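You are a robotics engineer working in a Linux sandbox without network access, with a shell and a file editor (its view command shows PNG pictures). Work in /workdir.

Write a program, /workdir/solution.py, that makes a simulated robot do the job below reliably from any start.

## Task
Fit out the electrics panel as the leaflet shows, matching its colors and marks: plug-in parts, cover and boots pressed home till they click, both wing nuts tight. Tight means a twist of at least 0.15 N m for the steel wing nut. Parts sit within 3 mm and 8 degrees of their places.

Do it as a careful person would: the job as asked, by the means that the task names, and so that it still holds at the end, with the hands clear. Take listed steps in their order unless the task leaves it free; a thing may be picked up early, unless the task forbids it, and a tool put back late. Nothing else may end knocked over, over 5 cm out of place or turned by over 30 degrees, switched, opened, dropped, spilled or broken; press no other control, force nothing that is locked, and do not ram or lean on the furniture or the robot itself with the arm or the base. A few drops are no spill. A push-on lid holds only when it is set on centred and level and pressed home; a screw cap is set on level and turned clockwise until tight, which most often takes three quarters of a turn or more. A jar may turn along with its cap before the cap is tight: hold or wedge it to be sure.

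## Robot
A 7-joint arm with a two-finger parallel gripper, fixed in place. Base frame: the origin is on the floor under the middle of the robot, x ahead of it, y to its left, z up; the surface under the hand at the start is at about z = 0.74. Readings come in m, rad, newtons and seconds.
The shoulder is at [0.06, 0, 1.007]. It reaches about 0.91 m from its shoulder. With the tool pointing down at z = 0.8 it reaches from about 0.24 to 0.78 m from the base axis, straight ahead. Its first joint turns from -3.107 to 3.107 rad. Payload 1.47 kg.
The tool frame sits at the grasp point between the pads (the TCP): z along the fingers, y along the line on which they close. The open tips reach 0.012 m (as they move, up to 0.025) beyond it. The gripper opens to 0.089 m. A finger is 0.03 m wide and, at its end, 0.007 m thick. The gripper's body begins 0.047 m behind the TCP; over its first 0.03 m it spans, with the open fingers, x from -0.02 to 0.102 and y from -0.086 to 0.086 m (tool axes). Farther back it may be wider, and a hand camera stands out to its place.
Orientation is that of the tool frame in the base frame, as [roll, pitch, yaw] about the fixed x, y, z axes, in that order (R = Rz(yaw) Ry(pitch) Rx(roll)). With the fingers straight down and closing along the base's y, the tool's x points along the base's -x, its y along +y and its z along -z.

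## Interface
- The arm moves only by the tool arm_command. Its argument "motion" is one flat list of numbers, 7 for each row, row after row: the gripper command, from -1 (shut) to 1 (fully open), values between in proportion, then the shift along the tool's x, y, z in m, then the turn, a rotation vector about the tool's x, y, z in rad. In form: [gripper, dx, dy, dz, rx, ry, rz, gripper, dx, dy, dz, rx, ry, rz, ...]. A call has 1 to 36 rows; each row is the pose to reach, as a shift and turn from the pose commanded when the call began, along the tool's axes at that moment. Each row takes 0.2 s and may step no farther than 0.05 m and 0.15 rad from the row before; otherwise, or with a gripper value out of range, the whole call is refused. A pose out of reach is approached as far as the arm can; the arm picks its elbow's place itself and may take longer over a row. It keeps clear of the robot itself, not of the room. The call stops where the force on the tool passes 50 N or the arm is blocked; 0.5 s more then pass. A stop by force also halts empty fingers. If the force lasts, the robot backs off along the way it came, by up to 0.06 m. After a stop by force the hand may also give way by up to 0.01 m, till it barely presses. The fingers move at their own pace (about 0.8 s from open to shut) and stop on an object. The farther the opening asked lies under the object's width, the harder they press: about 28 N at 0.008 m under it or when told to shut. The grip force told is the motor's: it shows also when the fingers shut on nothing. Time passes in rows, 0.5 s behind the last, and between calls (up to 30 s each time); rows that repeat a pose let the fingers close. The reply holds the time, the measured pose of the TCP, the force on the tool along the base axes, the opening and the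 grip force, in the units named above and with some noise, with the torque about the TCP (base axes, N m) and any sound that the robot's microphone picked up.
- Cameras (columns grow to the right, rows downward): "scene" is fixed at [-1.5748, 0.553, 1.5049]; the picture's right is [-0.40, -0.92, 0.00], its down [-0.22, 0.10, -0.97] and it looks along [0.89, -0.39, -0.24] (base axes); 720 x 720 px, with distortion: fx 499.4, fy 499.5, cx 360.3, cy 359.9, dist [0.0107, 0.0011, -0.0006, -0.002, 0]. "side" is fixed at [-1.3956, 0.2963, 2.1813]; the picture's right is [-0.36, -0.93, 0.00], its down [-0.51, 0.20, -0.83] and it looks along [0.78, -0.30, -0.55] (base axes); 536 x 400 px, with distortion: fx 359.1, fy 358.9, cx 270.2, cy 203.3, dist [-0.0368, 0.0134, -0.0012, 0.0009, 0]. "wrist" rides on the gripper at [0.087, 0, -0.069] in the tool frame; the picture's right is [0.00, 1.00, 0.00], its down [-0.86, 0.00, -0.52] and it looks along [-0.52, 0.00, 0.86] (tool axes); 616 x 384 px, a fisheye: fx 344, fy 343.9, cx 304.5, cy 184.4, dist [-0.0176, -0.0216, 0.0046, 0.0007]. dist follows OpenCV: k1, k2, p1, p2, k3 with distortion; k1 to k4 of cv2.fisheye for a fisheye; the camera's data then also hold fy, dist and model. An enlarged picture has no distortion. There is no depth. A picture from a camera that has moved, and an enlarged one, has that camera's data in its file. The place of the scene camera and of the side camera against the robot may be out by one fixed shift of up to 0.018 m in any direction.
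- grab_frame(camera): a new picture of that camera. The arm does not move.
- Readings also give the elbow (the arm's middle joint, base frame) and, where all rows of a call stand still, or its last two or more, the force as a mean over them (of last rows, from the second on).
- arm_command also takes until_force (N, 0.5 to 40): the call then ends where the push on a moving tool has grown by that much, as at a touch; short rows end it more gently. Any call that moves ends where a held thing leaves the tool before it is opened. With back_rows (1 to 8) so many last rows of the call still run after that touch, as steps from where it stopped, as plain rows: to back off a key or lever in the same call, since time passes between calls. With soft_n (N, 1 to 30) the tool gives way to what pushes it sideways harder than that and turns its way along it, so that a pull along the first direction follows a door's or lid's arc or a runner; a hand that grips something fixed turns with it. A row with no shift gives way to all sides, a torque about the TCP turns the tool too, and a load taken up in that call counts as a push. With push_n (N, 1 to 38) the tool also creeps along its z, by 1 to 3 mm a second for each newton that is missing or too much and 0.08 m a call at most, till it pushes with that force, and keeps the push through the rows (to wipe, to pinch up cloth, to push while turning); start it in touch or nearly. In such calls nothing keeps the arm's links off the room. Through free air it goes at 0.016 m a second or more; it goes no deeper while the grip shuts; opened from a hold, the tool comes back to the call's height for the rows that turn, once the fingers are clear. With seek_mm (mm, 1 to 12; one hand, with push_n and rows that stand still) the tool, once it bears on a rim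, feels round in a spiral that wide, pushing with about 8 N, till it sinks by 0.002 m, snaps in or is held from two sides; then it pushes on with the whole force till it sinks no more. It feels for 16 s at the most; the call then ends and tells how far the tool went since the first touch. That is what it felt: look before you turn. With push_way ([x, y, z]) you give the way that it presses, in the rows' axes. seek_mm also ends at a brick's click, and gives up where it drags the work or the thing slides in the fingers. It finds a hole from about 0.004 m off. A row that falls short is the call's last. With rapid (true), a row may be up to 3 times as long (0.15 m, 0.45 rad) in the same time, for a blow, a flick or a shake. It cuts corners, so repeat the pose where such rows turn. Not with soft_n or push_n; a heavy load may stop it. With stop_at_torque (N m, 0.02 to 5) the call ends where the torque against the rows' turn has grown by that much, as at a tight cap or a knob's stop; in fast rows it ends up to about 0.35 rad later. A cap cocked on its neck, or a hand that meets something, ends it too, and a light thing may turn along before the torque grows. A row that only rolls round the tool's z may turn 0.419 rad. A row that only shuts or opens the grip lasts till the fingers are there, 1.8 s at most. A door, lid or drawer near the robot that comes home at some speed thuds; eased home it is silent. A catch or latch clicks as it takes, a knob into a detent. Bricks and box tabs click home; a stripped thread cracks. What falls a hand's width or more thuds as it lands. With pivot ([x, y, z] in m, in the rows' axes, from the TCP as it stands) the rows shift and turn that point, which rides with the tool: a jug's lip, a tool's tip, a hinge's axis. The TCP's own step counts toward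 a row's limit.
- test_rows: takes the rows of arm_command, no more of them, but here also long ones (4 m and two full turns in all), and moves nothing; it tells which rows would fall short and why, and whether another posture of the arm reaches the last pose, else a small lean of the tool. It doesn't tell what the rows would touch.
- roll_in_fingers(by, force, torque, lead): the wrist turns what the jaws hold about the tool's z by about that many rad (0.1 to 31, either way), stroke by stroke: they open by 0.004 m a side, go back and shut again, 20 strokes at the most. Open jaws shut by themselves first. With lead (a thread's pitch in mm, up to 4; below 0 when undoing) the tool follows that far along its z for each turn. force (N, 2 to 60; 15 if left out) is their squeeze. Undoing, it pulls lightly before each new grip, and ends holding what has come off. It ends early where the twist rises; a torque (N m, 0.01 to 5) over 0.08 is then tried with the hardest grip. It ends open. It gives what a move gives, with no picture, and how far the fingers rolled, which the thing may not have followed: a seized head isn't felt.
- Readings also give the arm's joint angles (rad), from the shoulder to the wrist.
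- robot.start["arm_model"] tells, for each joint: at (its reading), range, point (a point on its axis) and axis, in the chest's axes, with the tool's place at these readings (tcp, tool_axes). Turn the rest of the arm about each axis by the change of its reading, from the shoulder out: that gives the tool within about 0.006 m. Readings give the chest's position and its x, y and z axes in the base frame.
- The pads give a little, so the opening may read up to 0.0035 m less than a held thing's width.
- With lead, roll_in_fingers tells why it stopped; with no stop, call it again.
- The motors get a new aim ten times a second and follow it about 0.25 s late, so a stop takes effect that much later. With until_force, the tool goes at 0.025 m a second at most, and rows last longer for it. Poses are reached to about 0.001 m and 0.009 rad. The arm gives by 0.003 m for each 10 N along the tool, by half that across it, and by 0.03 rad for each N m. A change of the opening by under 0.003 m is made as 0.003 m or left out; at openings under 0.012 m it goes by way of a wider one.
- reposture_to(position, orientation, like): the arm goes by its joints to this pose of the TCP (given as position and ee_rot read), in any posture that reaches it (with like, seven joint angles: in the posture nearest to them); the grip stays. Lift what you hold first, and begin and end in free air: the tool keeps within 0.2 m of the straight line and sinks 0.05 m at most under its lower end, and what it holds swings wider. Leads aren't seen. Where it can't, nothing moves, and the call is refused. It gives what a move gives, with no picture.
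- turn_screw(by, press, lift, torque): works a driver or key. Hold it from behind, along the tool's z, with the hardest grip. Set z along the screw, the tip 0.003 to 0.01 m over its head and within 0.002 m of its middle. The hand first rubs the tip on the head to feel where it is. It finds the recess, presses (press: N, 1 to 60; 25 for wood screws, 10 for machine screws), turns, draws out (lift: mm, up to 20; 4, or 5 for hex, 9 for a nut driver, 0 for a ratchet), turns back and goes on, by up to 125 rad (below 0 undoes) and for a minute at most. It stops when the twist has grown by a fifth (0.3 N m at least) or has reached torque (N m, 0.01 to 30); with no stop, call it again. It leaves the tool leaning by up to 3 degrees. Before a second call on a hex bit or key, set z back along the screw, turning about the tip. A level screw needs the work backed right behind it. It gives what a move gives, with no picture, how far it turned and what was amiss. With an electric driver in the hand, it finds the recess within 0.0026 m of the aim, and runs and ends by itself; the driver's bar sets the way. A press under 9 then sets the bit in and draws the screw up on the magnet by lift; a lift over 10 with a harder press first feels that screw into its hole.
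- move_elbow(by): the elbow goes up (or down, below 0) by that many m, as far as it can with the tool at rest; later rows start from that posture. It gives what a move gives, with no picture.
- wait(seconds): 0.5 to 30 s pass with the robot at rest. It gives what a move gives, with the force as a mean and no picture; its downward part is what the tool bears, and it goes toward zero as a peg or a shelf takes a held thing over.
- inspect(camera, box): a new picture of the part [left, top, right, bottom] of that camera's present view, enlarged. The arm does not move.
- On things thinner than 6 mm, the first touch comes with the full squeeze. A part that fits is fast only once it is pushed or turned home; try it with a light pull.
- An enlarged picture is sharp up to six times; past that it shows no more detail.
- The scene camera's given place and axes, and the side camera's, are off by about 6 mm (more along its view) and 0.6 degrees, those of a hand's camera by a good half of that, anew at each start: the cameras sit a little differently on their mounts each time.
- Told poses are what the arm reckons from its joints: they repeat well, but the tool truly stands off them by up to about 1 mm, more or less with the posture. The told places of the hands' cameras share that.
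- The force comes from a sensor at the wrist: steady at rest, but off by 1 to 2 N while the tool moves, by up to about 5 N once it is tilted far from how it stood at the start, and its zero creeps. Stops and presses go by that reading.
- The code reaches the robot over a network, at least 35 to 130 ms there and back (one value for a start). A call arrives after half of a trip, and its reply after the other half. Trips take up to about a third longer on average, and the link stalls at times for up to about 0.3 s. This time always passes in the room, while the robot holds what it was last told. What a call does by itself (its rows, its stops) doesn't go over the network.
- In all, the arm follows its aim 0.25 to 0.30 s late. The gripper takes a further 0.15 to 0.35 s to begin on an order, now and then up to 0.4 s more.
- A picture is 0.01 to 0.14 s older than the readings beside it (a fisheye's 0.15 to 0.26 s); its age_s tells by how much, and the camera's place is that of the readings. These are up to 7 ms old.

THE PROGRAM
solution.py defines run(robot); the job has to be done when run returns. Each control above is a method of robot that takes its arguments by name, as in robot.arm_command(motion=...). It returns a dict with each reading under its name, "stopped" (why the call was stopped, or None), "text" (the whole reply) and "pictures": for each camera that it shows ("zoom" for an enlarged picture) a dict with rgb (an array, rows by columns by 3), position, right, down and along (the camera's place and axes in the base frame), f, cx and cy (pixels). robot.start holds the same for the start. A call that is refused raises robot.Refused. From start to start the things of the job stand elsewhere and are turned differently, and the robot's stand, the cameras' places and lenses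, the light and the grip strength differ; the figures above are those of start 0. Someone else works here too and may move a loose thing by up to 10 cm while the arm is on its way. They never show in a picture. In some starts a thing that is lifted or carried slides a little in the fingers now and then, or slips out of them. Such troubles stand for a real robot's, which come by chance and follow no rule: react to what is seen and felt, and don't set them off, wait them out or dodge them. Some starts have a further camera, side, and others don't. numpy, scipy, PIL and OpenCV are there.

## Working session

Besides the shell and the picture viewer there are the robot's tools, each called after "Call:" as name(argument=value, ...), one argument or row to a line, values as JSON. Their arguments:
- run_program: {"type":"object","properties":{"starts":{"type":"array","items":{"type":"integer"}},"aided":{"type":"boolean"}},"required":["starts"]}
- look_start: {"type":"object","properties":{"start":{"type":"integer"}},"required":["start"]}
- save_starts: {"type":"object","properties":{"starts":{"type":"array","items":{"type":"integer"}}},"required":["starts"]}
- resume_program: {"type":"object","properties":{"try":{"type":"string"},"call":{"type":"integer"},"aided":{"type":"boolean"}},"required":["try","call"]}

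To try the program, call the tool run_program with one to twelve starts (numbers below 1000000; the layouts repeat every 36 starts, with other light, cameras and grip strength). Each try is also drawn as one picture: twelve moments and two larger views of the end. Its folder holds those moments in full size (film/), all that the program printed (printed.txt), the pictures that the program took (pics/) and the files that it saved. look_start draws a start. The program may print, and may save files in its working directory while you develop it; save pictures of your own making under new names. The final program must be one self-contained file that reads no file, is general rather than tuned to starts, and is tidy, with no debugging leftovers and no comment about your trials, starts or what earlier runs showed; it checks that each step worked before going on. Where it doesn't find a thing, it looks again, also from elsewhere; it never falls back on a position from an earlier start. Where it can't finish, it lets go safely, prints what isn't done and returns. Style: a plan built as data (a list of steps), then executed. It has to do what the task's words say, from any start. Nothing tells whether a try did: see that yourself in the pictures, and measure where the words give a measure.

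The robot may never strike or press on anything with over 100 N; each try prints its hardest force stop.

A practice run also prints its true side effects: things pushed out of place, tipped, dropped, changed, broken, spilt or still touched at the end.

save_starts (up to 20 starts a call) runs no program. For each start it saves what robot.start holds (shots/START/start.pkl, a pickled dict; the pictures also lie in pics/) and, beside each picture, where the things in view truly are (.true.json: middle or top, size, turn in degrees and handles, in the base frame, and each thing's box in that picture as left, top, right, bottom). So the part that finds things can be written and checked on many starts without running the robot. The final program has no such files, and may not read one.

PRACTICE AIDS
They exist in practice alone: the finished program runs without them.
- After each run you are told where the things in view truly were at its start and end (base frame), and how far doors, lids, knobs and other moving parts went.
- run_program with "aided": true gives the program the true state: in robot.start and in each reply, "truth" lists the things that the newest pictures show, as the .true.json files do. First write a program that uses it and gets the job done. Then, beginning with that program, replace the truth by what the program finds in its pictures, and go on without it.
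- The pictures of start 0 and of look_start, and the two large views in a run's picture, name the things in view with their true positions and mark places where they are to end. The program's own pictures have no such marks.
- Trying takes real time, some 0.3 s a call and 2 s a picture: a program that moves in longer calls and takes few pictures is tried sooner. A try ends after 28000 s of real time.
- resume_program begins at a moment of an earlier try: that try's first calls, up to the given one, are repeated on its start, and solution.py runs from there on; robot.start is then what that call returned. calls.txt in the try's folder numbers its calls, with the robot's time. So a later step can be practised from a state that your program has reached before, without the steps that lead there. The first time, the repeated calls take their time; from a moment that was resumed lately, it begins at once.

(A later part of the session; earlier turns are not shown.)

```bash
cd /workdir && cat src/10_geom.py src/20_models.py src/25_kinds.py
```

```text
import collections
import functools
import itertools

import cv2
import numpy as np
from scipy import ndimage
from scipy.spatial.transform import Rotation

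X, Y, Z = np.eye(3)
DEG = np.pi / 180


# ---------------------------------------------------------------- geometry

def unit(v):
    v = np.asarray(v, float)
    return v / np.maximum(np.linalg.norm(v, axis=-1, keepdims=True), 1e-12)


def shift(*offset):
    T = np.eye(4)
    T[:3, 3] = np.ravel(offset)
    return T


def spin(rotvec):
    T = np.eye(4)
    T[:3, :3] = cv2.Rodrigues(np.asarray(rotvec, float))[0]
    return T


def frame(x, z, origin=(0, 0, 0)):
    T = shift(origin)
    T[:3, :3] = np.column_stack([x, np.cross(z, x), z])
    return T


def inverse(T):
    out = np.eye(4)
    out[:3, :3] = T[:3, :3].T
    out[:3, 3] = -T[:3, :3].T @ T[:3, 3]
    return out


def carry(T, points):
    return np.asarray(points, float) @ T[:3, :3].T + T[:3, 3]


def rotvec(R):
    return Rotation.from_matrix(R[:3, :3]).as_rotvec()


def apart(A, B):
    """Distance and angle between two poses."""
    return np.linalg.norm(A[:3, 3] - B[:3, 3]), np.linalg.norm(rotvec(A[:3, :3].T @ B[:3, :3]))


def heading(v):
    return np.arctan2(v[1], v[0])


def level(angle):
    return np.array([np.cos(angle), np.sin(angle), 0.0])


def rectangle(x, y, length, width):
    return np.array([(-1, -1), (1, -1), (1, 1), (-1, 1)]) * (length / 2, width / 2) + (x, y)


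def clearance(first, second, moves=np.zeros((1, 3)), horizon=4.0):
    """The least gap between two sets of boxes (centres, axes, half sizes) for each move of the first set."""
    (ca, Ra, ha), (cb, Rb, hb) = first, second
    ea, eb = ((np.abs(R) * h[:, None]).sum(2) for R, h in ((Ra, ha), (Rb, hb)))
    middle, span = (moves.max(0) + moves.min(0)) / 2, np.ptp(moves, axis=0) / 2
    i, j = np.nonzero((np.abs(cb - ca[:, None] - middle) - ea[:, None] - eb - span < horizon).all(2))
    if not len(i):
        return np.full(len(moves), horizon)
    A, B = Ra[i].transpose(0, 2, 1), Rb[j].transpose(0, 2, 1)
    crossed = unit(np.cross(A[:, :, None], B[:, None]).reshape(-1, 9, 3) + 1e-9)
    axes = np.concatenate([A, B, crossed], 1)
    reach = (np.abs(axes @ Ra[i]) * ha[i, None]).sum(2) + (np.abs(axes @ Rb[j]) * hb[j, None]).sum(2)
    offset = (axes * (cb[j] - ca[i])[:, None]).sum(2)
    return np.minimum((np.abs(offset[..., None] - axes @ moves.T) - reach[..., None]).max(1).min(0), horizon)


def moved(boxes, T, margin=0.0):
    centres, axes, halves = boxes
    return carry(T, centres), T[:3, :3] @ axes, halves + margin


def joined(sets):
    return tuple(np.concatenate(column) for column in zip(*sets))


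class Shape:
    """A rigid thing made of convex prisms: its edges, painted faces and bounding boxes."""

    def __init__(self, step):
        self.step = step
        self.edges, self.spots, self.solids, self.cases, self.corners = [], [], [], [], []

    def _line(self, at, a, b, side, face, radius=0.0, kind=0, inset=0.8):
        length = np.linalg.norm(b - a)
        if length < 1.2:
            return
        inset = min(inset + radius * (kind == 0), length / 2)
        count = max(1, round((length - 2 * inset) / self.step))
        along = (b - a) / length
        for s in inset + (np.arange(count) + 0.5) / count * (length - 2 * inset):
            axes = [at[:3, :3] @ v for v in (along, side, face)]
            self.edges.append([*carry(at, a + along * s), *np.ravel(axes), radius, kind])

    def _paint(self, at, corners, normal, paint):
        if paint is None:
            return
        middle = corners.mean(0)
        area = np.linalg.norm(np.cross(corners, np.roll(corners, -1, 0)).sum(0)) / 2
        points = [middle] + [middle + 0.62 * (c - middle) for c in corners[::1 + len(corners) // 7]]
        for point in points:
            self.spots.append((carry(at, point), at[:3, :3] @ normal, area ** 0.7 / len(points), paint))

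    def prism(self, outline, low, high, paint=None, bevel=0.0, at=np.eye(4), radius=0.0, seen=True):
        outline = np.column_stack([outline, np.zeros(len(outline))])
        following = np.roll(outline, -1, 0)
        sides = unit(np.cross(following - outline, Z))
        for a, b, side, before in zip(outline, following, sides, np.roll(sides, 1, 0)):
            if not seen:
                break
            for z, face in ((high - bevel, Z), (low + bevel, -Z)):
                lift = z * Z - bevel * side
                self._line(at, a + lift, b + lift, side, face, bevel, inset=0.0 if radius else 0.8)
            if not radius:
                corner = a - bevel * (side + before) / (1 + side @ before)
                self._line(at, corner + low * Z, corner + high * Z, side, before, bevel)
            wall = np.array([a + low * Z, b + low * Z, b + high * Z, a + high * Z])
            self._paint(at, wall, side, paint)
        if radius and seen:
            for kind in (1, -1):
                middle = outline.mean(0)
                self._line(at, middle + (low + bevel) * Z, middle + (high - bevel) * Z, Z, Z, radius, kind)
        self._paint(at, outline + high * Z, Z, paint)
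        self._paint(at, outline + low * Z, -Z, paint)
        normals = np.vstack([sides, Z, -Z]) @ at[:3, :3].T
        offsets = np.r_[(sides * outline).sum(1), high, -low] + normals @ at[:3, 3]
        self.solids.append(np.column_stack([normals, offsets - 0.45 * bevel - 0.05]))
        points = np.vstack([outline + low * Z, outline + high * Z])
        self.corners.append(carry(at, points))
        least, most = points.min(0), points.max(0)
        self.cases.append((carry(at, (least + most) / 2), at[:3, :3], (most - least) / 2))
        return self

    def box(self, x, y, length, width, low, high, paint=None, **options):
        return self.prism(rectangle(x, y, length, width), low, high, paint, **options)

    def cylinder(self, x, y, radius, low, high, paint=None, **options):
        count = 24 if radius > 6 else 12
        angles = np.arange(count) * 2 * np.pi / count
        outline = np.column_stack([np.cos(angles), np.sin(angles)]) * radius * (1 + 3 / count ** 2) + (x, y)
        return self.prism(outline, low, high, paint, radius=radius, **options)

    def cap(self, height):
        """Gives the last prism a chamfered top, which takes room but shows no edges of its own."""
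        centre, axes, halves = self.cases.pop()
        self.cases.append((centre + height / 2 * Z, axes, halves + height / 2 * Z))
        return self

    def mark(self, outline, z, paint=None, at=np.eye(4)):
        outline = np.column_stack([outline, np.full(len(outline), z)])
        for a, b in zip(outline, np.roll(outline, -1, 0)):
            self._line(at, a, b, Z, Z, inset=0.3)
        low, high = np.sort(carry(at, [outline.min(0) - 0.5, outline.max(0) + 0.5]), axis=0)
        self.spots = [spot for spot in self.spots if (spot[0] < low).any() or (spot[0] > high).any()]
        self._paint(at, outline + 0.1 * Z, Z, paint)
        return self

    def patch(self, outline, z, paint, at=np.eye(4)):
        self._paint(at, np.column_stack([outline, np.full(len(outline), z)]), Z, paint)
        return self

    def dots(self, points, z, paint, weight):
        self.spots += [(np.array([x, y, z]), Z, weight, paint) for x, y in points]
        return self

    def done(self):
        self.planes = np.vstack(self.solids)
        self.first_plane = np.cumsum([0] + [len(s) for s in self.solids[:-1]])
        self.edges = np.array(self.edges).reshape(-1, 14)
        self.hull = np.vstack(self.corners)
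        self.middle = (self.hull.min(0) + self.hull.max(0)) / 2
        self.radius = np.linalg.norm(self.hull - self.middle, axis=1).max()
        self.cases = tuple(np.array(column) for column in zip(*self.cases))
        self.spots = tuple(np.array(column) for column in zip(*self.spots))
        return self

    def contains(self, T, points):
        outside = carry(inverse(T), points) @ self.planes[:, :3].T - self.planes[:, 3]
        return (np.maximum.reduceat(outside, self.first_plane, axis=1) < 0).any(1)

    def hides(self, T, points, eye):
        """Which points this shape, at pose T, hides from the eye."""
        back = inverse(T)
        normals, offsets = self.planes[:, :3], self.planes[:, 3]
        start = carry(back, points) @ normals.T - offsets
        end = normals @ carry(back, eye) - offsets
        with np.errstate(divide='ignore', invalid='ignore'):
            crossing = start / (start - end)
        enter = np.where(start > 0, np.where(end < 0, crossing, 2.0), 0.0)
        leave = np.where((start <= 0) & (end > 0), crossing, 1.0)
        enter = np.maximum.reduceat(enter, self.first_plane, axis=1)
        return (enter < np.minimum.reduceat(leave, self.first_plane, axis=1)).any(1)

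    def unhidden(self, T, points, eye, others):
        free = ~self.hides(T, points, eye)
        middle = carry(T, self.middle)
        for shape, pose in others:
            centre = carry(pose, shape.middle)
            if np.linalg.norm(np.cross(centre - eye, unit(middle - eye))) < shape.radius + self.radius:
                free &= ~shape.hides(pose, points, eye)
        return free

    def faces(self, T, eye, others=()):
        """Painted points that the eye sees, with their weights and paints."""
        point, normal, weight, paint = self.spots
        facing = (normal * unit(carry(inverse(T), eye) - point)).sum(1)
        keep = np.flatnonzero(facing > 0.2)
        keep = keep[self.unhidden(T, carry(T, point + 0.2 * normal)[keep], eye, others)]
        return carry(T, point[keep]), (weight * facing)[keep], paint[keep]

    def outline(self, T, eye, others=()):
        """Points and directions of the edges that the eye sees, and which of them are silhouette."""
        edges = self.edges
        point, along, side, face = (edges[:, i:i + 3] for i in (0, 3, 6, 9))
        radius, kind = edges[:, 12:13], edges[:, 13]
        sight = unit(carry(inverse(T), eye) - point)
        front, top = (side * sight).sum(1) > 0.06, (face * sight).sum(1) > 0.06
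        outward = unit(np.cross(along, sight))
        outward *= np.where(kind != 0, kind, np.sign((outward * (side + face)).sum(1)))[:, None]
        crease = front & top & (kind == 0)
        outward[crease] = unit(side + face)[crease]
        keep = front | top | (kind != 0)
        point = (point + radius * outward)[keep]
        probe = carry(T, point + 0.15 * outward[keep] + 0.3 * sight[keep])
        free = self.unhidden(T, probe, eye, others)
        return carry(T, point[free]), along[keep][free] @ T[:3, :3].T, ~crease[keep][free]


# ---------------------------------------------------------------- the kit (mm)

DECK, CHAMFER, ROD_TOP = 26.0, 0.9, 111.0
ALONG_X, ALONG_Y = frame(X, -Y), frame(Y, X)
RELAY_BLADES = ((8, 0, ALONG_Y), (0, 8.4, ALONG_X), (0, -8.4, ALONG_X), (-8.4, 0, ALONG_X))
FLASHER_BLADES = ((-8, 0, ALONG_Y), (2, 8.4, ALONG_X), (2, -8.4, ALONG_X))
FUSE_BLADES = ((4.6, 0, ALONG_X), (-4.6, 0, ALONG_X))
WING = np.array([(5.5, 1.5), (10.1, 2.9), (15.9, 8.3), (16.8, 13.1), (14.4, 16.8), (10.4, 16.2), (5.7, 9)])


def panel_shape():
    s, rim = Shape(2.0).box(-0.5, 3, 200, 308, 0, 6, bevel=0.8), DECK - CHAMFER
    for x, y in ((0, 95), (0, 143), (80, 25), (-85, 25), (70, -132), (-45, -143)):
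        s.patch(rectangle(x, y, 30, 24), 6, 'slate')
    s.box(58, -59, 54, 84, 6, rim).cap(CHAMFER).mark(rectangle(58, -59, 7.5, 41.5), rim)
    for k, (blades, paint) in enumerate([(RELAY_BLADES, 'blue')] * 3 + [(FLASHER_BLADES, 'white')]):
        s.box(-6, 11 - 45 * k, 34, 34, 6, rim).cap(CHAMFER).mark(rectangle(-21.4, 11 - 45 * k, 2.5, 22), rim + 0.3)
        s.patch(rectangle(-6, 11 - 45 * k, 34, 40), rim, paint)
        for x, y, way in blades:
            s.mark(rectangle(x - 6, y + 11 - 45 * k, *((7.5, 2.3) if way is ALONG_X else (2.3, 7.5))), rim)
    s.box(-62, -59.5, 27.7, 117, 17, rim).cap(CHAMFER).box(-62, -59.5, 36, 125, 6, 17, bevel=0.5)
    for k in range(6):
        s.mark(rectangle(-90.5, -12 - 19 * k, 16, 16), 6.1).mark(rectangle(-62, -12 - 19 * k, 15.5, 2.1), rim)
    for side in (1, -1):
        s.box(side * 58.5, 95, 3, 66, 6, 21.5).cylinder(side * 70, 95, 3, 6, ROD_TOP, bevel=1.0)
        s.mark(rectangle(side * 44, 50, 16, 16), 6.1)
        for y in (-140.7, 147):
            s.cylinder(-0.5 + side * 89, y, 5, 6, 8.5, bevel=1.2)
        for y in (63.5, 126.5):
            s.box(side * 43.5, y, 27, 3, 6, 21.5)
    return s.done()


def with_blades(s, blades, length, width):
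    w, tip = width / 2, -length
    outline = np.array([(-w, 0), (-w, tip + 1.8), (1.4 - w, tip), (w - 1.4, tip), (w, tip + 1.8), (w, 0)])
    for x, y, way in blades:
        s.prism(outline, -0.42, 0.42, 'metal', at=shift(x, y, 0) @ way)
    return s.done()


def relay_shape():
    s = Shape(1.5).box(0, 0, 27.9, 27.9, 0, 25, 'black', bevel=1.0).mark(rectangle(-10, 0, 4, 22.2), 25.2, 'white')
    return with_blades(s, RELAY_BLADES, 11, 6.4)


def flasher_shape():
    s = Shape(1.5).cylinder(0, 0, 15, 0, 30, 'orange', bevel=1.2).mark(rectangle(-8.7, 0, 4, 16), 30.2, 'black')
    return with_blades(s, FLASHER_BLADES, 11, 6.4)


def fuse_shape(colour):
    s = Shape(1.0).box(0, 0, 18.95, 5.06, 3, 12.3, colour, bevel=0.4).box(0, 0, 14.4, 4.2, 0, 3, colour)
    return with_blades(s, FUSE_BLADES, 6.6, 5.3)


def nut_shape():
    s = Shape(1.0).cylinder(0, 0, 6.5, 0, 9, 'metal', bevel=0.3)
    for angle in (0, np.pi):
        s.prism(WING, -1.45, 1.45, 'metal', at=spin(angle * Z) @ ALONG_X)
    return s.done()


def ignition_shape():
    letters = np.array([(2.5, 25), (-2.5, 25), (-2.7, 20.6), (3.4, 20), (3.2, 7.7), (0.5, 10.5), (3.5, 2.2), (3.5, -2.8),
                        (-2.5, -9.4), (-0.8, -14.4)])
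    s = Shape(2.5).box(0, 0, 50, 78, 0, 20, 'blue', bevel=1.5).box(0, 0, 6, 40, -7.5, 0, seen=False)
    return s.dots(letters, 20, 'white', 7).dots(-letters, 20, 'blue', 7).done()


def battery_shape():
    s = Shape(2.5).box(0, 0, 111.6, 57.6, 0, 85, 'black', bevel=2.0)
    for side, paint in ((1, 'red'), (-1, None)):
        s.cylinder(side * 38, -18.8, 3.9, 85, 93, bevel=0.6).mark(rectangle(side * 19, -19, 15.2, 15.2), 85.1, paint)
    return s.done()


def bar_shape():
    s = Shape(2.0).box(0, 0, 163.6, 17.8, 0, 6, 'metal')
    ring = 4.1 * np.array([level(a)[:2] for a in np.arange(12) * np.pi / 6])
    for side in (1, -1):
        s.mark(ring + (side * 70, 0), 6).mark(ring + (side * 70, 0), 0, at=spin(np.pi * X))
    return s.done()


def rack_shape():
    s = Shape(2.5).box(0, 0, 34, 184, 0, 14, 'white')
    for k in range(6):
        s.mark(rectangle(0, 30 * (k - 2.5), 15.5, 2.2), 14)
    return s.done()


def cradle_shape():
    s = Shape(2.5).box(0, 0, 40, 76, 0, 3, 'wood', bevel=0.3)
    for side in (1, -1):
        s.box(0, side * 31, 40, 10, 3, 13, 'wood', bevel=0.3)
    return s.done()


def rest_shape():
    s = Shape(3.0).box(0, 0, 100, 170, 0, 3, 'wood')
    return s.box(25, 0, 40, 90, 3, 14.5, seen=False).box(-41, 0, 10, 120, 3, 14.5, seen=False).done()


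def leaflet_shape():
    s = Shape(8.0).box(148, 0, 296, 430, -2, 2, at=shift(-96, 0, 0) @ spin(-63.3 * DEG * Y), seen=False)
    return s.box(135, 0, 270, 430, -2, 2, at=shift(96, 0, 0) @ spin(-102.5 * DEG * Y), seen=False).done()


def fingertip(gap):
    """How far the fingers reach beyond the tool centre point."""
    return np.sqrt(55 ** 2 - (gap / 2 - 10) ** 2) - 30.7


@functools.lru_cache(maxsize=64)
def hand_shape(gap):
    s, tip = Shape(1.0), fingertip(gap)
    pad = np.array([(-13, 0), (13, 0), (15, 2), (15, 35.5), (13, 37.5), (-13, 37.5), (-15, 35.5), (-15, 2)])
    for side in (1, -1):
        s.prism(pad + (0, tip - 37.5), -1, 1, at=shift(0, side * (gap / 2 + 1), 0) @ ALONG_X)
        s.box(0, side * (gap / 2 + 4.6), 30, 5.2, tip - 38, tip)
        s.box(0, side * (gap / 2 + 10.6), 16.8, 6.8, tip - 45, tip - 11.5)
        s.box(0, side * (gap / 2 + 10), 31, 16, -50, tip - 38, seen=False)
        s.box(0, side * (gap / 2 + 31), 14, 32, -75, tip - 47, seen=False)
    for x, length, width, low, high in ((0, 42, 104, -80, -47), (0, 74, 100, -150, -80), (-40, 22, 36, -128, -80),
                                        (0, 86, 112, -180, -150), (0, 92, 92, -300, -180)):
        s.box(x, 0, length, width, low, high, seen=False)
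    return s.done()


def camera_shape():
    at = shift(87, 0, -69) @ spin(-31.1 * DEG * Y)
    return Shape(9.0).box(0, 0, 24, 24, -12, 12, at=at).box(-38, 0, 60, 10, -12, 2, at=at @ spin(-6 * DEG * Y)).done()


@functools.lru_cache(maxsize=64)
def hand_boxes(gap):
    """Boxes round the hand and its camera, with room to spare behind the fingers."""
    centres, axes, halves = joined([hand_shape(gap).cases, CAMERA.cases])
    return centres, axes, halves + 2.5 * (centres[:, 2:] < -45)


PANEL, CAMERA = panel_shape(), camera_shape()
SOCKET_ROW = Shape(9.0).box(-6, -56.5, 34, 169, 12, DECK).done()


class Grip:
    """One way for the jaws to stand to a part, with the shifts at which the pads still cover it well."""

    def __init__(self, shape, face, size, width, share, turn):
        self.shape, self.size, self.width, self.share, self.turn = shape, size, width, share, turn
        self.tips = face @ spin(turn * Y)
        self.base = self.tips @ shift(0, 0, -fingertip(width))

    def shifts(self):
        """Shifts of the tool along its own axes, and how poor the hold is at each."""
        grid = np.array([(x, 0, z) for x in np.arange(-18, 19, 1.5) for z in np.arange(-6, 22)])
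        steps = np.linspace(-1, 1, 9)
        patch = carry(spin(-self.turn * Y), [(u * self.size[0], 0, v * self.size[1]) for u in steps for v in steps])
        x, z = grid[:, :1], grid[:, 2:]
        covered = ((np.abs(patch[:, 0] - x) < 14.5) & (np.abs(patch[:, 2] - z + 18.7) < 18.3)).mean(1)
        hull = carry(inverse(self.tips), self.shape.hull)
        wide = hull[np.abs(hull[:, 1]) > self.width / 2 + 0.6]
        good = (covered >= self.share * covered.max()) & ~((np.abs(wide[:, 0] - x) < 16) & (wide[:, 2] < z + 1)).any(1)
        return grid[good], (2 * (1 - covered / covered.max()) + 0.01 * np.abs(grid).sum(1))[good]


def across(angles, width, length, low, high, lean=180, share=0.5, cost=0.0):
    """Holds on a part's sides: the pads are to cover this length, between these heights."""
    return [(frame(level(angle * DEG), -Z, (0, 0, (low + high) / 2)), (length / 2, (high - low) / 2), width,
             lean, share, cost) for angle in angles]


def endwise(angles, low, high, length, depth):
    """Holds from a part's top to its foot, good only for fetching it."""
    return [(frame(np.cross(side * Z, level(angle * DEG)), level(angle * DEG), (0, 0, (low + high) / 2)),
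             (length / 2, depth / 2), high - low, 70, 0.7, 3.0) for angle in angles for side in (1, -1)]


def on_sides(count, among=None):
    return [spin(90 * DEG * X) @ spin(2 * np.pi * k / count * Z) for k in range(among or count)]


class Kind:
    """A sort of thing: its shape and chief paint, how it may lie and where the jaws may take it."""

    def __init__(self, shape, paint, rests, holds=(), turns=1, guises=1, steady=1, edge=3.5):
        self.shape, self.paint, self.holds, self.edge = shape, paint, holds, edge
        self.turns, self.guises, self.steady = turns, guises, steady
        self.rests = [shift(-carry(R, shape.middle) * (1, 1, 0) - carry(R, shape.hull)[:, 2].min() * Z) @ R
                      for R in rests]

    def grips(self):
        """All grips, with their costs and the tool's axes in the part's frame."""
        found = [(Grip(self.shape, face, size, width, share, turn * DEG), cost)
                 for face, size, width, lean, share, cost in self.holds
                 for turn in range(-170, 181, 10) if abs(turn) <= lean]
        grips, costs = zip(*found)
        return grips, np.array(costs), np.array([grip.base[:3, :3] for grip in grips])

    def twins(self, T):
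        """The poses that are the same as this one."""
        return [T @ spin(2 * np.pi * k / self.turns * Z) for k in range(self.turns)]

    def lookalikes(self, T):
        """The poses that only marks and blades tell from this one."""
        return [T @ spin(2 * np.pi * k / self.guises * Z) for k in range(self.guises)]


UPRIGHT, FLIPPED = [np.eye(4)], [spin(np.pi * X)]
OVER_X, OVER_Y, ALL_ROUND = (90, 270), (0, 180), range(0, 360, 15)


def fuse_kind(colour):
    holds = across(OVER_X, 18.95, 4.6, 3.3, 12) + across(OVER_Y, 5.06, 18, 3.3, 12) + endwise(OVER_X, -6.6, 12.3, 12, 2)
    return Kind(fuse_shape(colour), colour, on_sides(4, 2) + FLIPPED, holds, turns=2)


def boot_kind(colour):
    return Kind(Shape(1.0).cylinder(0, 0, 8, 0, 15, colour, bevel=2.0).done(), colour, UPRIGHT + on_sides(1),
                across(ALL_ROUND, 16, 6, 3, 13, share=0.4), turns=24)


KINDS = {
    'panel': Kind(PANEL, 'slate', UPRIGHT),
    'leaflet': Kind(leaflet_shape(), 'white', UPRIGHT),
    'battery': Kind(battery_shape(), 'black', UPRIGHT, across(OVER_Y, 57.6, 30, 56, 82, lean=30, share=0.8), guises=2),
    'pad': Kind(Shape(2.5).box(0, 0, 111, 57, 0, 6, 'rust', bevel=1.0).done(), 'rust', UPRIGHT,
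                across(OVER_Y, 57, 30, 0.5, 5.5, lean=20), turns=2),
    'bar': Kind(bar_shape(), 'metal', UPRIGHT, across(OVER_Y, 17.8, 30, 0.5, 5.5, lean=20), turns=2),
    'ignition unit': Kind(ignition_shape(), 'blue', [spin(18 * DEG * Y), spin(-18 * DEG * Y)] + UPRIGHT,
                          across(OVER_X, 50, 30, 2, 18, lean=60) + across(OVER_Y, 78, 30, 2, 18), guises=2, steady=2),
    'cover': Kind(Shape(2.5).box(0, 0, 34, 123, 0, 23.4, 'clear', bevel=0.5).done(), 'clear', UPRIGHT,
                  across(OVER_X, 34, 30, 6, 22, lean=40), turns=2, edge=1.2),
    'flasher': Kind(flasher_shape(), 'orange', on_sides(12) + UPRIGHT + FLIPPED,
                    across(ALL_ROUND, 30, 8, 2, 28) + endwise(range(0, 360, 30), -11, 30, 20, 20), guises=18, steady=13),
    'relay': Kind(relay_shape(), 'black', on_sides(4) + UPRIGHT + FLIPPED,
                  across(OVER_X + OVER_Y, 27.9, 26, 1, 24) + endwise(OVER_X + OVER_Y, -11, 25, 20, 20), guises=4, steady=5),
    'wing nut': Kind(nut_shape(), 'metal', on_sides(1) + UPRIGHT,
                     across(OVER_X, 33.6, 5, 10, 16, share=0.95) + across(OVER_Y, 2.9, 28, 10, 16, lean=0)
                     + endwise(OVER_X, 0, 16.8, 26, 3), turns=2, steady=2),
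    'red boot': boot_kind('red'),
    'black boot': boot_kind('black'),
    'rest': Kind(rest_shape(), 'wood', UPRIGHT, turns=2),
    'rack': Kind(rack_shape(), 'white', UPRIGHT, turns=2),
    'cradle': Kind(cradle_shape(), 'wood', UPRIGHT, turns=2),
    **{f'{colour} fuse': fuse_kind(colour) for colour in ('green', 'red', 'yellow', 'beige', 'blue', 'white')},
}
```

```bash
cd /workdir && cat src/30_vision.py src/35_search.py src/40_arm.py
```

```text
# ---------------------------------------------------------------- pictures

# Colours as shares of the table's, with the spread of their hue and of their lightness.
PAINTS = {
    'slate': ((0.42, 0.48, 0.62), 0.035, 0.4), 'black': ((0.28, 0.29, 0.34), 0.035, 0.5),
    'white': ((1.15, 1.21, 1.38), 0.016, 0.3), 'metal': ((1.0, 1.06, 1.25), 0.018, 0.6),
    'clear': ((0.78, 0.81, 0.87), 0.011, 0.3), 'blue': ((0.33, 0.58, 1.17), 0.035, 0.6),
    'red': ((1.05, 0.32, 0.34), 0.035, 0.5), 'rust': ((0.87, 0.37, 0.27), 0.035, 0.4),
    'orange': ((1.14, 0.62, 0.19), 0.035, 0.5), 'yellow': ((1.2, 1.1, 0.42), 0.022, 0.4),
    'beige': ((1.11, 0.96, 0.73), 0.012, 0.35), 'wood': ((0.82, 0.65, 0.47), 0.016, 0.5),
    'green': ((0.37, 0.92, 0.56), 0.04, 0.5), 'table': ((1.0, 1.0, 1.0), 0.008, 0.4),
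}


def tone(rgb):
    total = rgb.sum(-1, keepdims=True) + 0.06
    return np.concatenate([(rgb[..., ::2] + 0.02) / total, np.log(total)], -1)


def table_tint(rgb):
    """The colour of the table, taken as the commonest of the warm, light ones in a picture."""
    pixels = rgb[::4, ::4].reshape(-1, 3)
    warmth = pixels[:, 1] - pixels[:, 2] + 0.2 * pixels.sum(1)
    return np.median(pixels[warmth >= np.percentile(warmth, 70)], axis=0)


def camera_pose(picture):
    T = shift(np.asarray(picture['position']) * 1000)
    T[:3, :3] = Rotation.from_matrix(np.column_stack([picture[axis] for axis in ('right', 'down', 'along')])).as_matrix()
    return T


class View:
    """An undistorted picture with the pose of the camera that took it."""

    def __init__(self, picture, mount=np.eye(4), cover=(), tint=None):
        self.rgb = np.asarray(picture['rgb'], np.float32)
        self.tint = tint if tint is not None else table_tint(self.rgb)
        self.told = camera_pose(picture)
        self.focal, self.centre = picture['f'], np.array([picture['cx'], picture['cy']])
        self.cover = list(cover)
        self.layers = {}
        self.lines = np.zeros((*self.rgb.shape[:2], 2), np.float32)
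        self.remount(mount)

    def remount(self, mount):
        self.pose = self.told @ mount
        self.eye = self.pose[:3, 3]

    def project(self, points):
        local = (points - self.eye) @ self.pose[:3, :3]
        return local[..., :2] / np.maximum(local[..., 2:], 1.0) * self.focal + self.centre

    def rays(self, pixels):
        flat = (np.asarray(pixels, float) - self.centre) / self.focal
        return np.concatenate([flat, np.ones_like(flat[..., :1])], -1) @ self.pose[:3, :3].T

    def ground(self, pixels, height):
        rays = self.rays(pixels)
        return self.eye + rays * ((height - self.eye[2]) / np.minimum(rays[..., 2:], -1e-3))

    def scale(self, point):
        """Pixels to the millimetre at a point."""
        return self.focal / max((point - self.eye) @ self.pose[:3, 2], 1.0)

    def holds(self, pixels, border=2):
        size = np.array(self.rgb.shape[1::-1])
        return ((pixels > border) & (pixels < size - 1 - border)).all(-1)

    def slopes(self, blur):
        """Colour gradients; the root evens them out between dark and bright things."""
        blur = 2 ** (round(2 * np.log2(np.clip(blur, 1, 12))) / 2)
        if blur not in self.layers:
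            soft = cv2.GaussianBlur(16 * np.sqrt(self.rgb + 8), (0, 0), blur)
            self.layers[blur] = [cv2.Sobel(soft, cv2.CV_32F, *d) * (blur / 8) for d in ((1, 0), (0, 1))]
        return self.layers[blur]

    def likeness(self, paint):
        """How near each pixel comes to a paint, from 0 to 1."""
        if 'tone' not in self.layers:
            self.layers['tone'] = tone(cv2.GaussianBlur(self.rgb, (0, 0), 1.0) / self.tint)
        if paint not in self.layers:
            colour, hue, light = PAINTS[paint]
            glare = (tone(np.array(colour)) - tone(np.array(PAINTS['white'][0])))[:2]
            spread = np.diag([hue, hue, light]) ** 2
            spread[:2, :2] += np.outer(glare, glare) * 0.22 ** 2
            off = (self.layers['tone'] - tone(np.array(colour))) @ np.linalg.cholesky(np.linalg.inv(spread))
            self.layers[paint] = (1 / (1 + (off ** 2).sum(-1) / 4) ** 2).astype(np.float32)
        return self.layers[paint]

    def contrast(self, pixels, normals, blur):
        """Strength of the edges that cross the normals at these pixels."""
        dx, dy = (sample(layer, pixels) for layer in self.slopes(blur))
        nx, ny = normals[..., :1], normals[..., 1:]
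        across = np.linalg.norm(dx * nx + dy * ny, axis=-1)
        return np.maximum(across - 1.5 * np.linalg.norm(dy * nx - dx * ny, axis=-1), 0)

    def discount(self, shape, T):
        """Notes where a known thing's edges run, so that they don't speak for another."""
        points, pixels, normals, _ = self.edges(shape, T)
        for point, pixel, (x, y) in zip(points, pixels, normals):
            scale = self.scale(point)
            ends = np.rint(pixel + np.outer((1, -1), (y, -x)) * scale * shape.step / 2).astype(int).tolist()
            cv2.line(self.lines, *ends, (x * x - y * y, 2 * x * y), int(2 * scale) + 1)

    def novelty(self, pixels, normals):
        x, y = normals.T
        alike = (sample(self.lines, pixels) * np.column_stack([x * x - y * y, 2 * x * y])).sum(-1)
        return 1 - 0.75 * np.clip(alike, 0, 1) ** 4

    def edges(self, shape, T, others=()):
        points, along, outer = shape.outline(T, self.eye, [*self.cover, *others])
        pixels = self.project(points)
        tangent = unit(self.project(points + 0.1 * along) - pixels)
        keep = self.holds(pixels, 4)
        return points[keep], pixels[keep], (tangent[:, ::-1] * (1, -1))[keep], outer[keep]


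def sample(image, pixels):
    flat = np.asarray(pixels, np.float32).reshape(-1, 2)
    count = len(flat)
    flat = np.resize(flat, (count // 1024 + 1, 1024, 2))
    values = cv2.remap(image, flat, None, cv2.INTER_LINEAR, borderMode=cv2.BORDER_REPLICATE)
    return values.reshape(-1, *image.shape[2:])[:count].reshape(pixels.shape[:-1] + image.shape[2:])


def match_edges(view, shape, T, reach, others=()):
    """Pairs the model's edges with the picture's: points, lever rows (mm to mm), offsets and weights."""
    points, pixels, normals, outer = view.edges(shape, T, others)
    if not len(points):
        return np.zeros((0, 3)), np.zeros((0, 3)), np.zeros(0), np.zeros(0)
    scale = view.scale(points.mean(0))
    width = max(reach * scale, 2.0)
    steps = np.linspace(-width, width, 21)
    line = pixels[:, None] + normals[:, None] * steps[:, None]
    strength = view.contrast(line, normals[:, None], width / 6)
    peak = (strength[:, 1:-1] >= strength[:, :-2]) & (strength[:, 1:-1] > strength[:, 2:])
    merit = peak * np.sqrt(strength[:, 1:-1]) * np.exp(-1.2 * (steps[1:-1] / width) ** 2)
    rows, best = np.arange(len(points)), merit.argmax(1) + 1
    before, at, after = (strength[rows, best + k] for k in (-1, 0, 1))
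    offset = steps[best] + 0.5 * (after - before) / np.maximum(2 * at - before - after, 1e-6) * width / 10
    weight = (merit.max(1) > 0) * at ** 2 / (at ** 2 + 25) * np.where(outer, 1.0, 0.6)
    local = (points - view.eye) @ view.pose[:3, :3]
    rows = np.column_stack([normals, -(normals * local[:, :2]).sum(1) / local[:, 2]])
    rows = rows * view.focal / local[:, 2:] / scale @ view.pose[:3, :3].T
    return points, rows, np.clip(offset, -width, width) / scale, weight


def robust_step(rows, offsets, weights, reach, prior, drift):
    """Least squares that drops outliers; the prior pulls the unknowns toward -drift."""
    step = np.zeros(rows.shape[1])
    for limit in (1.2, 0.8, 0.6, 0.5):
        trust = weights * np.maximum(1 - ((offsets - rows @ step) / (limit * reach)) ** 2, 0) ** 2
        trust /= (0.3 + 0.5 * reach) ** 2
        step = np.linalg.solve(rows.T @ (rows * trust[:, None]) + prior,
                               rows.T @ (trust * offsets) - prior @ drift)
    return step


def fit(shape, T, views, slack, reaches=(3, 2, 1, 0.6, 0.4), others=(), axes=np.eye(3)):
    """Moves a pose until its edges lie on those in the views.

    The slack tells how far it may shift (mm) along and turn (degrees) about the given axes.
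    """
    prior = np.diag(1 / (np.array(slack) * [1, 1, 1, DEG, DEG, DEG]) ** 2)
    drift = np.zeros(6)
    for reach in reaches:
        middle = carry(T, shape.middle)
        points, rows, offsets, weights = joined([match_edges(v, shape, T, reach, others) for v in views])
        rows = np.hstack([rows @ axes, np.cross(points - middle, rows) @ axes])
        step = robust_step(rows, offsets, weights, reach, prior, drift)
        drift += step
        T = shift(middle + axes @ step[:3]) @ spin(axes @ step[3:]) @ shift(-middle) @ T
    return T


def fit_mount(sightings, mount, T, reaches):
    """Finds how the camera sits on its mount together with the pose of the panel."""
    prior = np.diag(1 / np.array([50, 50, 50, 0.002, 0.002, 1, 8, 8, 8, 0.02, 0.02, 0.02]) ** 2)
    for reach in reaches:
        blocks = []
        for view, shape, held in sightings:
            view.remount(mount)
            points, rows, offsets, weights = match_edges(view, shape, T if held is None else held, reach)
            axes = view.pose[:3, :3]
            panel = np.hstack([rows, np.cross(points - T[:3, 3], rows)]) * (held is None)
            camera = -np.hstack([rows @ axes, np.cross(points - view.eye, rows) @ axes])
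            blocks.append((np.hstack([panel, camera]), offsets, weights))
        drift = np.r_[0, 0, 0, np.cross(Z, T[:3, 2])[:2], 0, mount[:3, 3], rotvec(mount)]
        step = robust_step(*joined(blocks), reach, prior, drift)
        T = shift(T[:3, 3] + step[:3]) @ spin(step[3:6]) @ shift(-T[:3, 3]) @ T
        mount = mount @ shift(step[6:9]) @ spin(step[9:])
    for view, _, _ in sightings:
        view.remount(mount)
    return mount, T


def agreement(kind, T, view, blur, others=(), offsets=np.zeros((1, 2)), most=400):
    """How well a view shows a thing's edges and its paints at each pixel offset, and how much of it is in view."""
    points, pixels, normals, outer = (a[::1 + len(a) // most] for a in view.edges(kind.shape, T, others))
    spots, weights, paints = kind.shape.faces(T, view.eye, [*view.cover, *others])
    spots = view.project(spots)
    weights = weights * view.holds(spots)
    if len(points) < 5 or not weights.any():
        return np.zeros((2, len(offsets))), 0.0
    pixels = pixels + offsets[:, None]
    strength = view.contrast(pixels, normals, blur * view.scale(points.mean(0))) ** 2
    support = strength / (strength + kind.edge ** 2) * view.novelty(pixels, normals)
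    edges = np.average(support, axis=1, weights=np.where(outer, 1.0, 0.4))
    colours = sum(sample(view.likeness(paint), spots[paints == paint] + offsets[:, None]) @ weights[paints == paint]
                  for paint in set(paints))
    return np.array([edges, colours / weights.sum()]), weights.sum()


def rating(kind, T, views, others=(), play=0.8):
    """How well the views agree with a thing at this pose, from 0 to 1; each view may be off by some play."""
    total, weight = np.zeros(2), 1e-6
    for view in views:
        steps = np.linspace(-play, play, 5) * view.scale(T[:3, 3])
        shares, seen = agreement(kind, T, view, 0.3, others, np.array(list(itertools.product(steps, steps))), 200)
        total, weight = total + seen * shares[:, shares[0].argmax()], weight + seen
    return total[0] / weight * np.sqrt(total[1] / weight)


def sweep(kind, view, point, reach, others=(), rests=None):
    """Rough poses in which a thing may lie near a point, the likeliest first."""
    grain = kind.shape.radius / 11
    steps = np.arange(-(reach // grain), reach // grain + 1) * grain
    moves = np.array([(x, y, 0) for x in steps for y in steps])
    middle = point + kind.rests[0][2, 3] * Z
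    offsets = view.project(middle + moves) - view.project(middle)
    found = []
    for rest in rests or kind.rests:
        turns = kind.turns if abs(rest[2, 2]) > 0.99 else 1
        for yaw in np.arange(0, 360 / turns, 12 if turns < 12 else 360):
            T = shift(point) @ spin(yaw * DEG * Z) @ rest
            edges, colours = agreement(kind, T, view, 0.7 * grain, others, offsets, most=70)[0]
            merit = edges * np.sqrt(colours)
            found.append((merit.max(), shift(moves[merit.argmax()]) @ T))
    return [T for _, T in sorted(found, key=lambda item: -item[0])]


def settle(kind, T, views, others=(), loose=1.0):
    """Fits a rough pose of a lying thing to the views."""
    grain = kind.shape.radius / 11
    reaches = np.geomspace(2 * grain, max(0.5, 1.2 / max(view.scale(T[:3, 3]) for view in views)), 5)
    return fit(kind.shape, T, views, (10, 10, 0.3 * loose, loose, loose, 15), reaches, others)


def blobs(kind, view, height, count, others=()):
    """Places where a view has most of a kind's chief paint outside other things, with how much."""
    size = 0.7 * np.sqrt(np.ptp(carry(kind.rests[0], kind.shape.hull)[:, :2], axis=0).prod())
    size *= view.scale(view.ground(np.array(view.rgb.shape[1::-1]) / 2, height))
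    paint = view.likeness(kind.paint).copy()
    for shape, T in others:
        corners = np.clip(view.project(carry(T, shape.hull)), -9000, 9000)
        cv2.fillConvexPoly(paint, cv2.convexHull(corners.astype(np.int32)), 0)
    shrink = min(1.0, 12 / size)
    paint, bare = (cv2.resize(image, None, fx=shrink, fy=shrink, interpolation=cv2.INTER_AREA)
                   for image in (paint, view.likeness('table')))
    size *= shrink
    merit = cv2.GaussianBlur(paint, (0, 0), 0.35 * size) - 0.7 * cv2.GaussianBlur(paint, (0, 0), size)
    rows, columns = np.nonzero((merit == ndimage.maximum_filter(merit, int(1.5 * size))) & (merit > 0.04))
    best = np.argsort(-merit[rows, columns])[:count]
    rows, columns = rows[best], columns[best]
    points = view.ground((np.column_stack([columns, rows]) + 0.5) / shrink - 0.5, height)
    return list(zip(merit[rows, columns], points, cv2.GaussianBlur(bare, (0, 0), 1.3 * size)[rows, columns]))


def find_leaflet(panel, views):
    """The leaflet's pose: where its foot parts white paper from bare table, behind the panel."""
    grid = np.array(list(itertools.product(range(260, 380, 6), range(-180, 181, 8))))
    along = np.linspace(-205, 205, 11)
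    paper = [(-93, y, 6) for y in along] + [(-96 + h / 2, y, h) for y in (-205, 205) for h in range(15, 90, 15)]
    table = [(-102, y, 0) for y in along] + [(x, y, 0) for y in (-220, 220) for x in range(-96, -66, 6)]
    best = (0.0, None)
    for yaw in np.arange(-15, 16, 2) * DEG:
        total = seen = 0
        for view, (paint, spots) in itertools.product(views, (('metal', paper), ('table', table))):
            pixels = view.project(carry(panel, carry(spin(yaw * Z), spots) + np.c_[grid, 0 * grid[:, 0]][:, None]))
            inside = view.holds(pixels)
            total, seen = total + (sample(view.likeness(paint), pixels) * inside).sum(1), seen + inside.sum(1)
        merit = total / (seen + 5)
        if merit.max() > best[0]:
            best = merit.max(), panel @ shift(*grid[merit.argmax()], 0) @ spin(yaw * Z)
    return best[1]


# ---------------------------------------------------------------- the arm

LENS = shift(87, 0, -69) @ spin(-0.5428 * Y) @ spin(90 * DEG * Z)
TABLE = 740.0


def hand_pose(point, face, lean=0.0):
    """The tool at a point with its camera on the side `face` and its fingers pointing that way by `lean`."""
    return frame(level(face), -Z, point) @ spin(lean * Y)


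class Chain:
    """The arm's kinematics."""

    def __init__(self, start):
        model = start['arm_model']
        axes, origin = np.array(start['chest axes']).T, np.array(start['chest position']) * 1000
        self.zero, self.limits = np.array(model['at']), np.array(model['range'])
        self.points = np.array(model['point']) * 1000 @ axes.T + origin
        self.axes = unit(model['axis']) @ axes.T
        self.tool = shift(axes @ np.array(model['tcp']) * 1000 + origin)
        self.tool[:3, :3] = Rotation.from_matrix(axes @ np.array(model['tool_axes']).T).as_matrix()

    def forward(self, q):
        T, points, axes = np.eye(4), [], []
        for point, axis, angle in zip(self.points, self.axes, q - self.zero):
            points.append(carry(T, point))
            axes.append(T[:3, :3] @ axis)
            joint = spin(axis * angle)
            joint[:3, 3] = point - joint[:3, :3] @ point
            T = T @ joint
        return T @ self.tool, np.array(points), np.array(axes)

    def solve(self, goal, near=None):
        """Joint angles with the elbow up (or near given ones) and every joint well inside its range, or None."""
        wrist = carry(goal, (0, 0, -250)) - self.points[0]
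        if np.linalg.norm(wrist) > 790:
            return None
        q = np.array([heading(wrist), 0.2, 0, 1.4, 0, 1.2, 0]) if near is None else near
        low, high = self.limits[:, 0] + 0.12, self.limits[:, 1] - 0.12
        low[6], high[6] = -np.inf, np.inf
        pull = np.diag([0, 0, 2e-4, 0, 1e-5, 0, 0]) * (near is None)
        for _ in range(40):
            T, points, axes = self.forward(q)
            error = np.r_[(goal[:3, 3] - T[:3, 3]) / 300, cv2.Rodrigues(goal[:3, :3] @ T[:3, :3].T)[0].ravel()]
            J = np.hstack([np.cross(axes, T[:3, 3] - points) / 300, axes]).T
            step = np.linalg.solve(J.T @ J + pull + 1e-3 * np.eye(7), J.T @ error - pull @ q)
            before, q = q, np.clip(q + step / max(1.0, np.abs(step).max() / 0.5), low, high)
            if np.abs(q - before).max() < 0.01:
                break
        q[6] = (q[6] + np.pi) % (2 * np.pi) - np.pi
        return q if np.linalg.norm(error) < 0.012 and abs(q[6]) < self.limits[6, 1] - 0.2 else None

    def swing(self, first, last, depth=2):
        """Postures that lead from one to another without the tool sagging or swinging wide."""
        A, B, M = (self.forward(q)[0] for q in (first, last, (first + last) / 2))
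        off = M[:3, 3] - (A[:3, 3] + B[:3, 3]) / 2
        if depth and (not -25 < off[2] < 50 or np.linalg.norm(off) > 120):
            middle = self.solve(shift(-off[2] * Z) @ M, (first + last) / 2)
            if middle is not None:
                return self.swing(first, middle, depth - 1) + self.swing(middle, last, depth - 1)
        return [last]


class Trouble(Exception):
    """A step didn't go as planned."""


class Arm:
    """Moves the tool to poses and takes pictures."""

    def __init__(self, robot):
        self.robot, self.chain = robot, Chain(robot.start)
        self.mount = np.eye(4)
        self.lens = robot.start['pictures']['wrist']
        self.read(robot.start)
        self.aim, self.opening, self.seat = self.pose, self.gap, inverse(self.pose) @ camera_pose(self.lens)

    def read(self, reply):
        self.reply, self.still = reply, False
        self.pose = shift(np.array(reply['position']) * 1000)
        self.pose[:3, :3] = Rotation.from_euler('xyz', reply['ee_rot']).as_matrix()
        self.gap, self.force = reply['finger_gap'] * 1000, np.array(reply['ft_force'])
        self.joints = np.array(reply['joint angles'])
        return reply

    def heard(self):
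        return ' '.join(line for line in self.reply['text'].splitlines() if line.startswith('heard'))

    def send(self, poses, **options):
        """Goes through poses; tells whether it came to the end of them."""
        grip = float(np.clip(self.opening / 44.4 - 1, -1, 1))
        for first in range(0, len(poses), 36):
            rows = [inverse(self.aim) @ T for T in poses[first:first + 36]]
            motion = [float(value) for T in rows for value in (grip, *T[:3, 3] / 1000, *rotvec(T))]
            self.read(self.robot.arm_command(motion=motion, **options))
            if self.reply['stopped']:
                self.aim = self.pose
                return False
            self.aim = self.aim @ rows[-1]
        return True

    def line(self, goal, step=20.0, turn=0.1, rest=0, **options):
        return self.send(between(self.aim, goal, step, turn) + [goal] * rest, **options)

    def touch(self, goal, force, step=2.5):
        """Goes straight toward a pose until something resists; tells how far short of it the tool is."""
        way = unit(goal[:3, 3] - self.aim[:3, 3])
        arrived = self.line(goal, step, until_force=force)
        short = (goal[:3, 3] - self.pose[:3, 3]) @ way
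        self.aim = goal if arrived else shift(-short * way) @ goal
        return short

    def grip(self, opening):
        if opening != self.opening:
            self.opening = opening
            self.send([self.aim] * 2)

    def route(self, goal, obstacles, load):
        """The lowest free way to a pose: where to rise to, and the postures from there."""
        hand = joined([hand_boxes(round(self.gap)), *load])
        for height in TABLE + np.array([0, 60, 90, 130, 180, 240, 320, 400]):
            start, end = (shift(max(height - T[2, 3], 0) * Z) @ T for T in (self.aim, goal))
            first, last = self.chain.solve(start, self.joints), self.chain.solve(end)
            if first is None or last is None:
                continue
            stops = self.chain.swing(first, last)
            way = [q for a, b in zip([first] + stops, stops) for q in np.linspace(a, b, 2 + int(abs(b - a).max() / 0.07))]
            if all(clearance(moved(hand, self.chain.forward(q)[0]), obstacles, horizon=13)[0] > 12 for q in way):
                return start, stops
        raise Trouble('there is no free way')

    def travel(self, goal, obstacles, load=()):
        distance, angle = apart(self.aim, goal)
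        if distance > 8 or angle > 0.15:
            start, stops = self.route(goal, obstacles, load)
            if start[2, 3] > self.aim[2, 3] + 1:
                self.line(start, step=30)
            for posture in stops:
                self.reposture(posture, goal)
        if not np.allclose(self.aim, goal, atol=1e-3):
            self.line(goal, step=30)
            self.confirm(goal)

    def reposture(self, posture, goal, depth=2):
        """Goes to a posture by the joints, in two legs where the arm won't do it in one."""
        T = self.chain.forward(posture)[0]
        T = goal if apart(T, goal)[0] < 5 else T
        try:
            self.read(self.robot.reposture_to(position=(T[:3, 3] / 1000).tolist(), like=posture.tolist(),
                                              orientation=Rotation.from_matrix(T[:3, :3]).as_euler('xyz').tolist()))
        except self.robot.Refused as refusal:
            if not depth:
                raise Trouble(f'the arm refused a move ({refusal})')
            for leg in ((self.joints + posture) / 2, posture):
                self.reposture(leg, goal, depth - 1)
        self.aim = T
        self.confirm(T)

    def confirm(self, goal):
        distance, angle = apart(self.pose, goal)
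        if distance > 6 or angle > 0.06:
            self.aim = self.pose
            raise Trouble(f'the arm fell short ({self.reply["stopped"]})')

    def rest(self):
        if not self.still:
            self.read(self.robot.wait(seconds=0.5))
            self.still = True

    def camera(self):
        return self.pose @ self.seat @ self.mount

    def pixel(self, points):
        """Where points lie in the wrist camera's fisheye picture."""
        local = carry(inverse(self.camera()), points)
        angle = np.arctan2(np.linalg.norm(local[..., :2], axis=-1), local[..., 2])
        bent = angle * np.polyval([*self.lens['dist'][::-1], 1], angle ** 2)
        return unit(local[..., :2]) * bent[..., None] * self.lens['f'] + (self.lens['cx'], self.lens['cy'])

    def picture(self, points, margin=0.0):
        """An enlarged picture that holds these points."""
        self.rest()
        points = np.atleast_2d(points)
        pixels = self.pixel(points)
        margin *= self.lens['f'] / np.linalg.norm(points.mean(0) - self.camera()[:3, 3])
        size = np.array(self.lens['rgb'].shape[1::-1])
        low = np.clip(pixels.min(0) - margin, 0, size - 20)
        high = np.clip(pixels.max(0) + margin, low + 20, size)
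        return self.robot.inspect(camera='wrist', box=[float(v) for v in (*low, *high)])['pictures']['zoom']


def between(A, B, step, turn):
    """Poses from A to B, without A."""
    distance, angle = apart(A, B)
    count = max(1, int(np.ceil(max(distance / step, angle / turn))))
    way, twist = B[:3, 3] - A[:3, 3], rotvec(inverse(A) @ B)
    return [shift(way * k / count) @ A @ spin(twist * k / count) for k in range(1, count + 1)]
```

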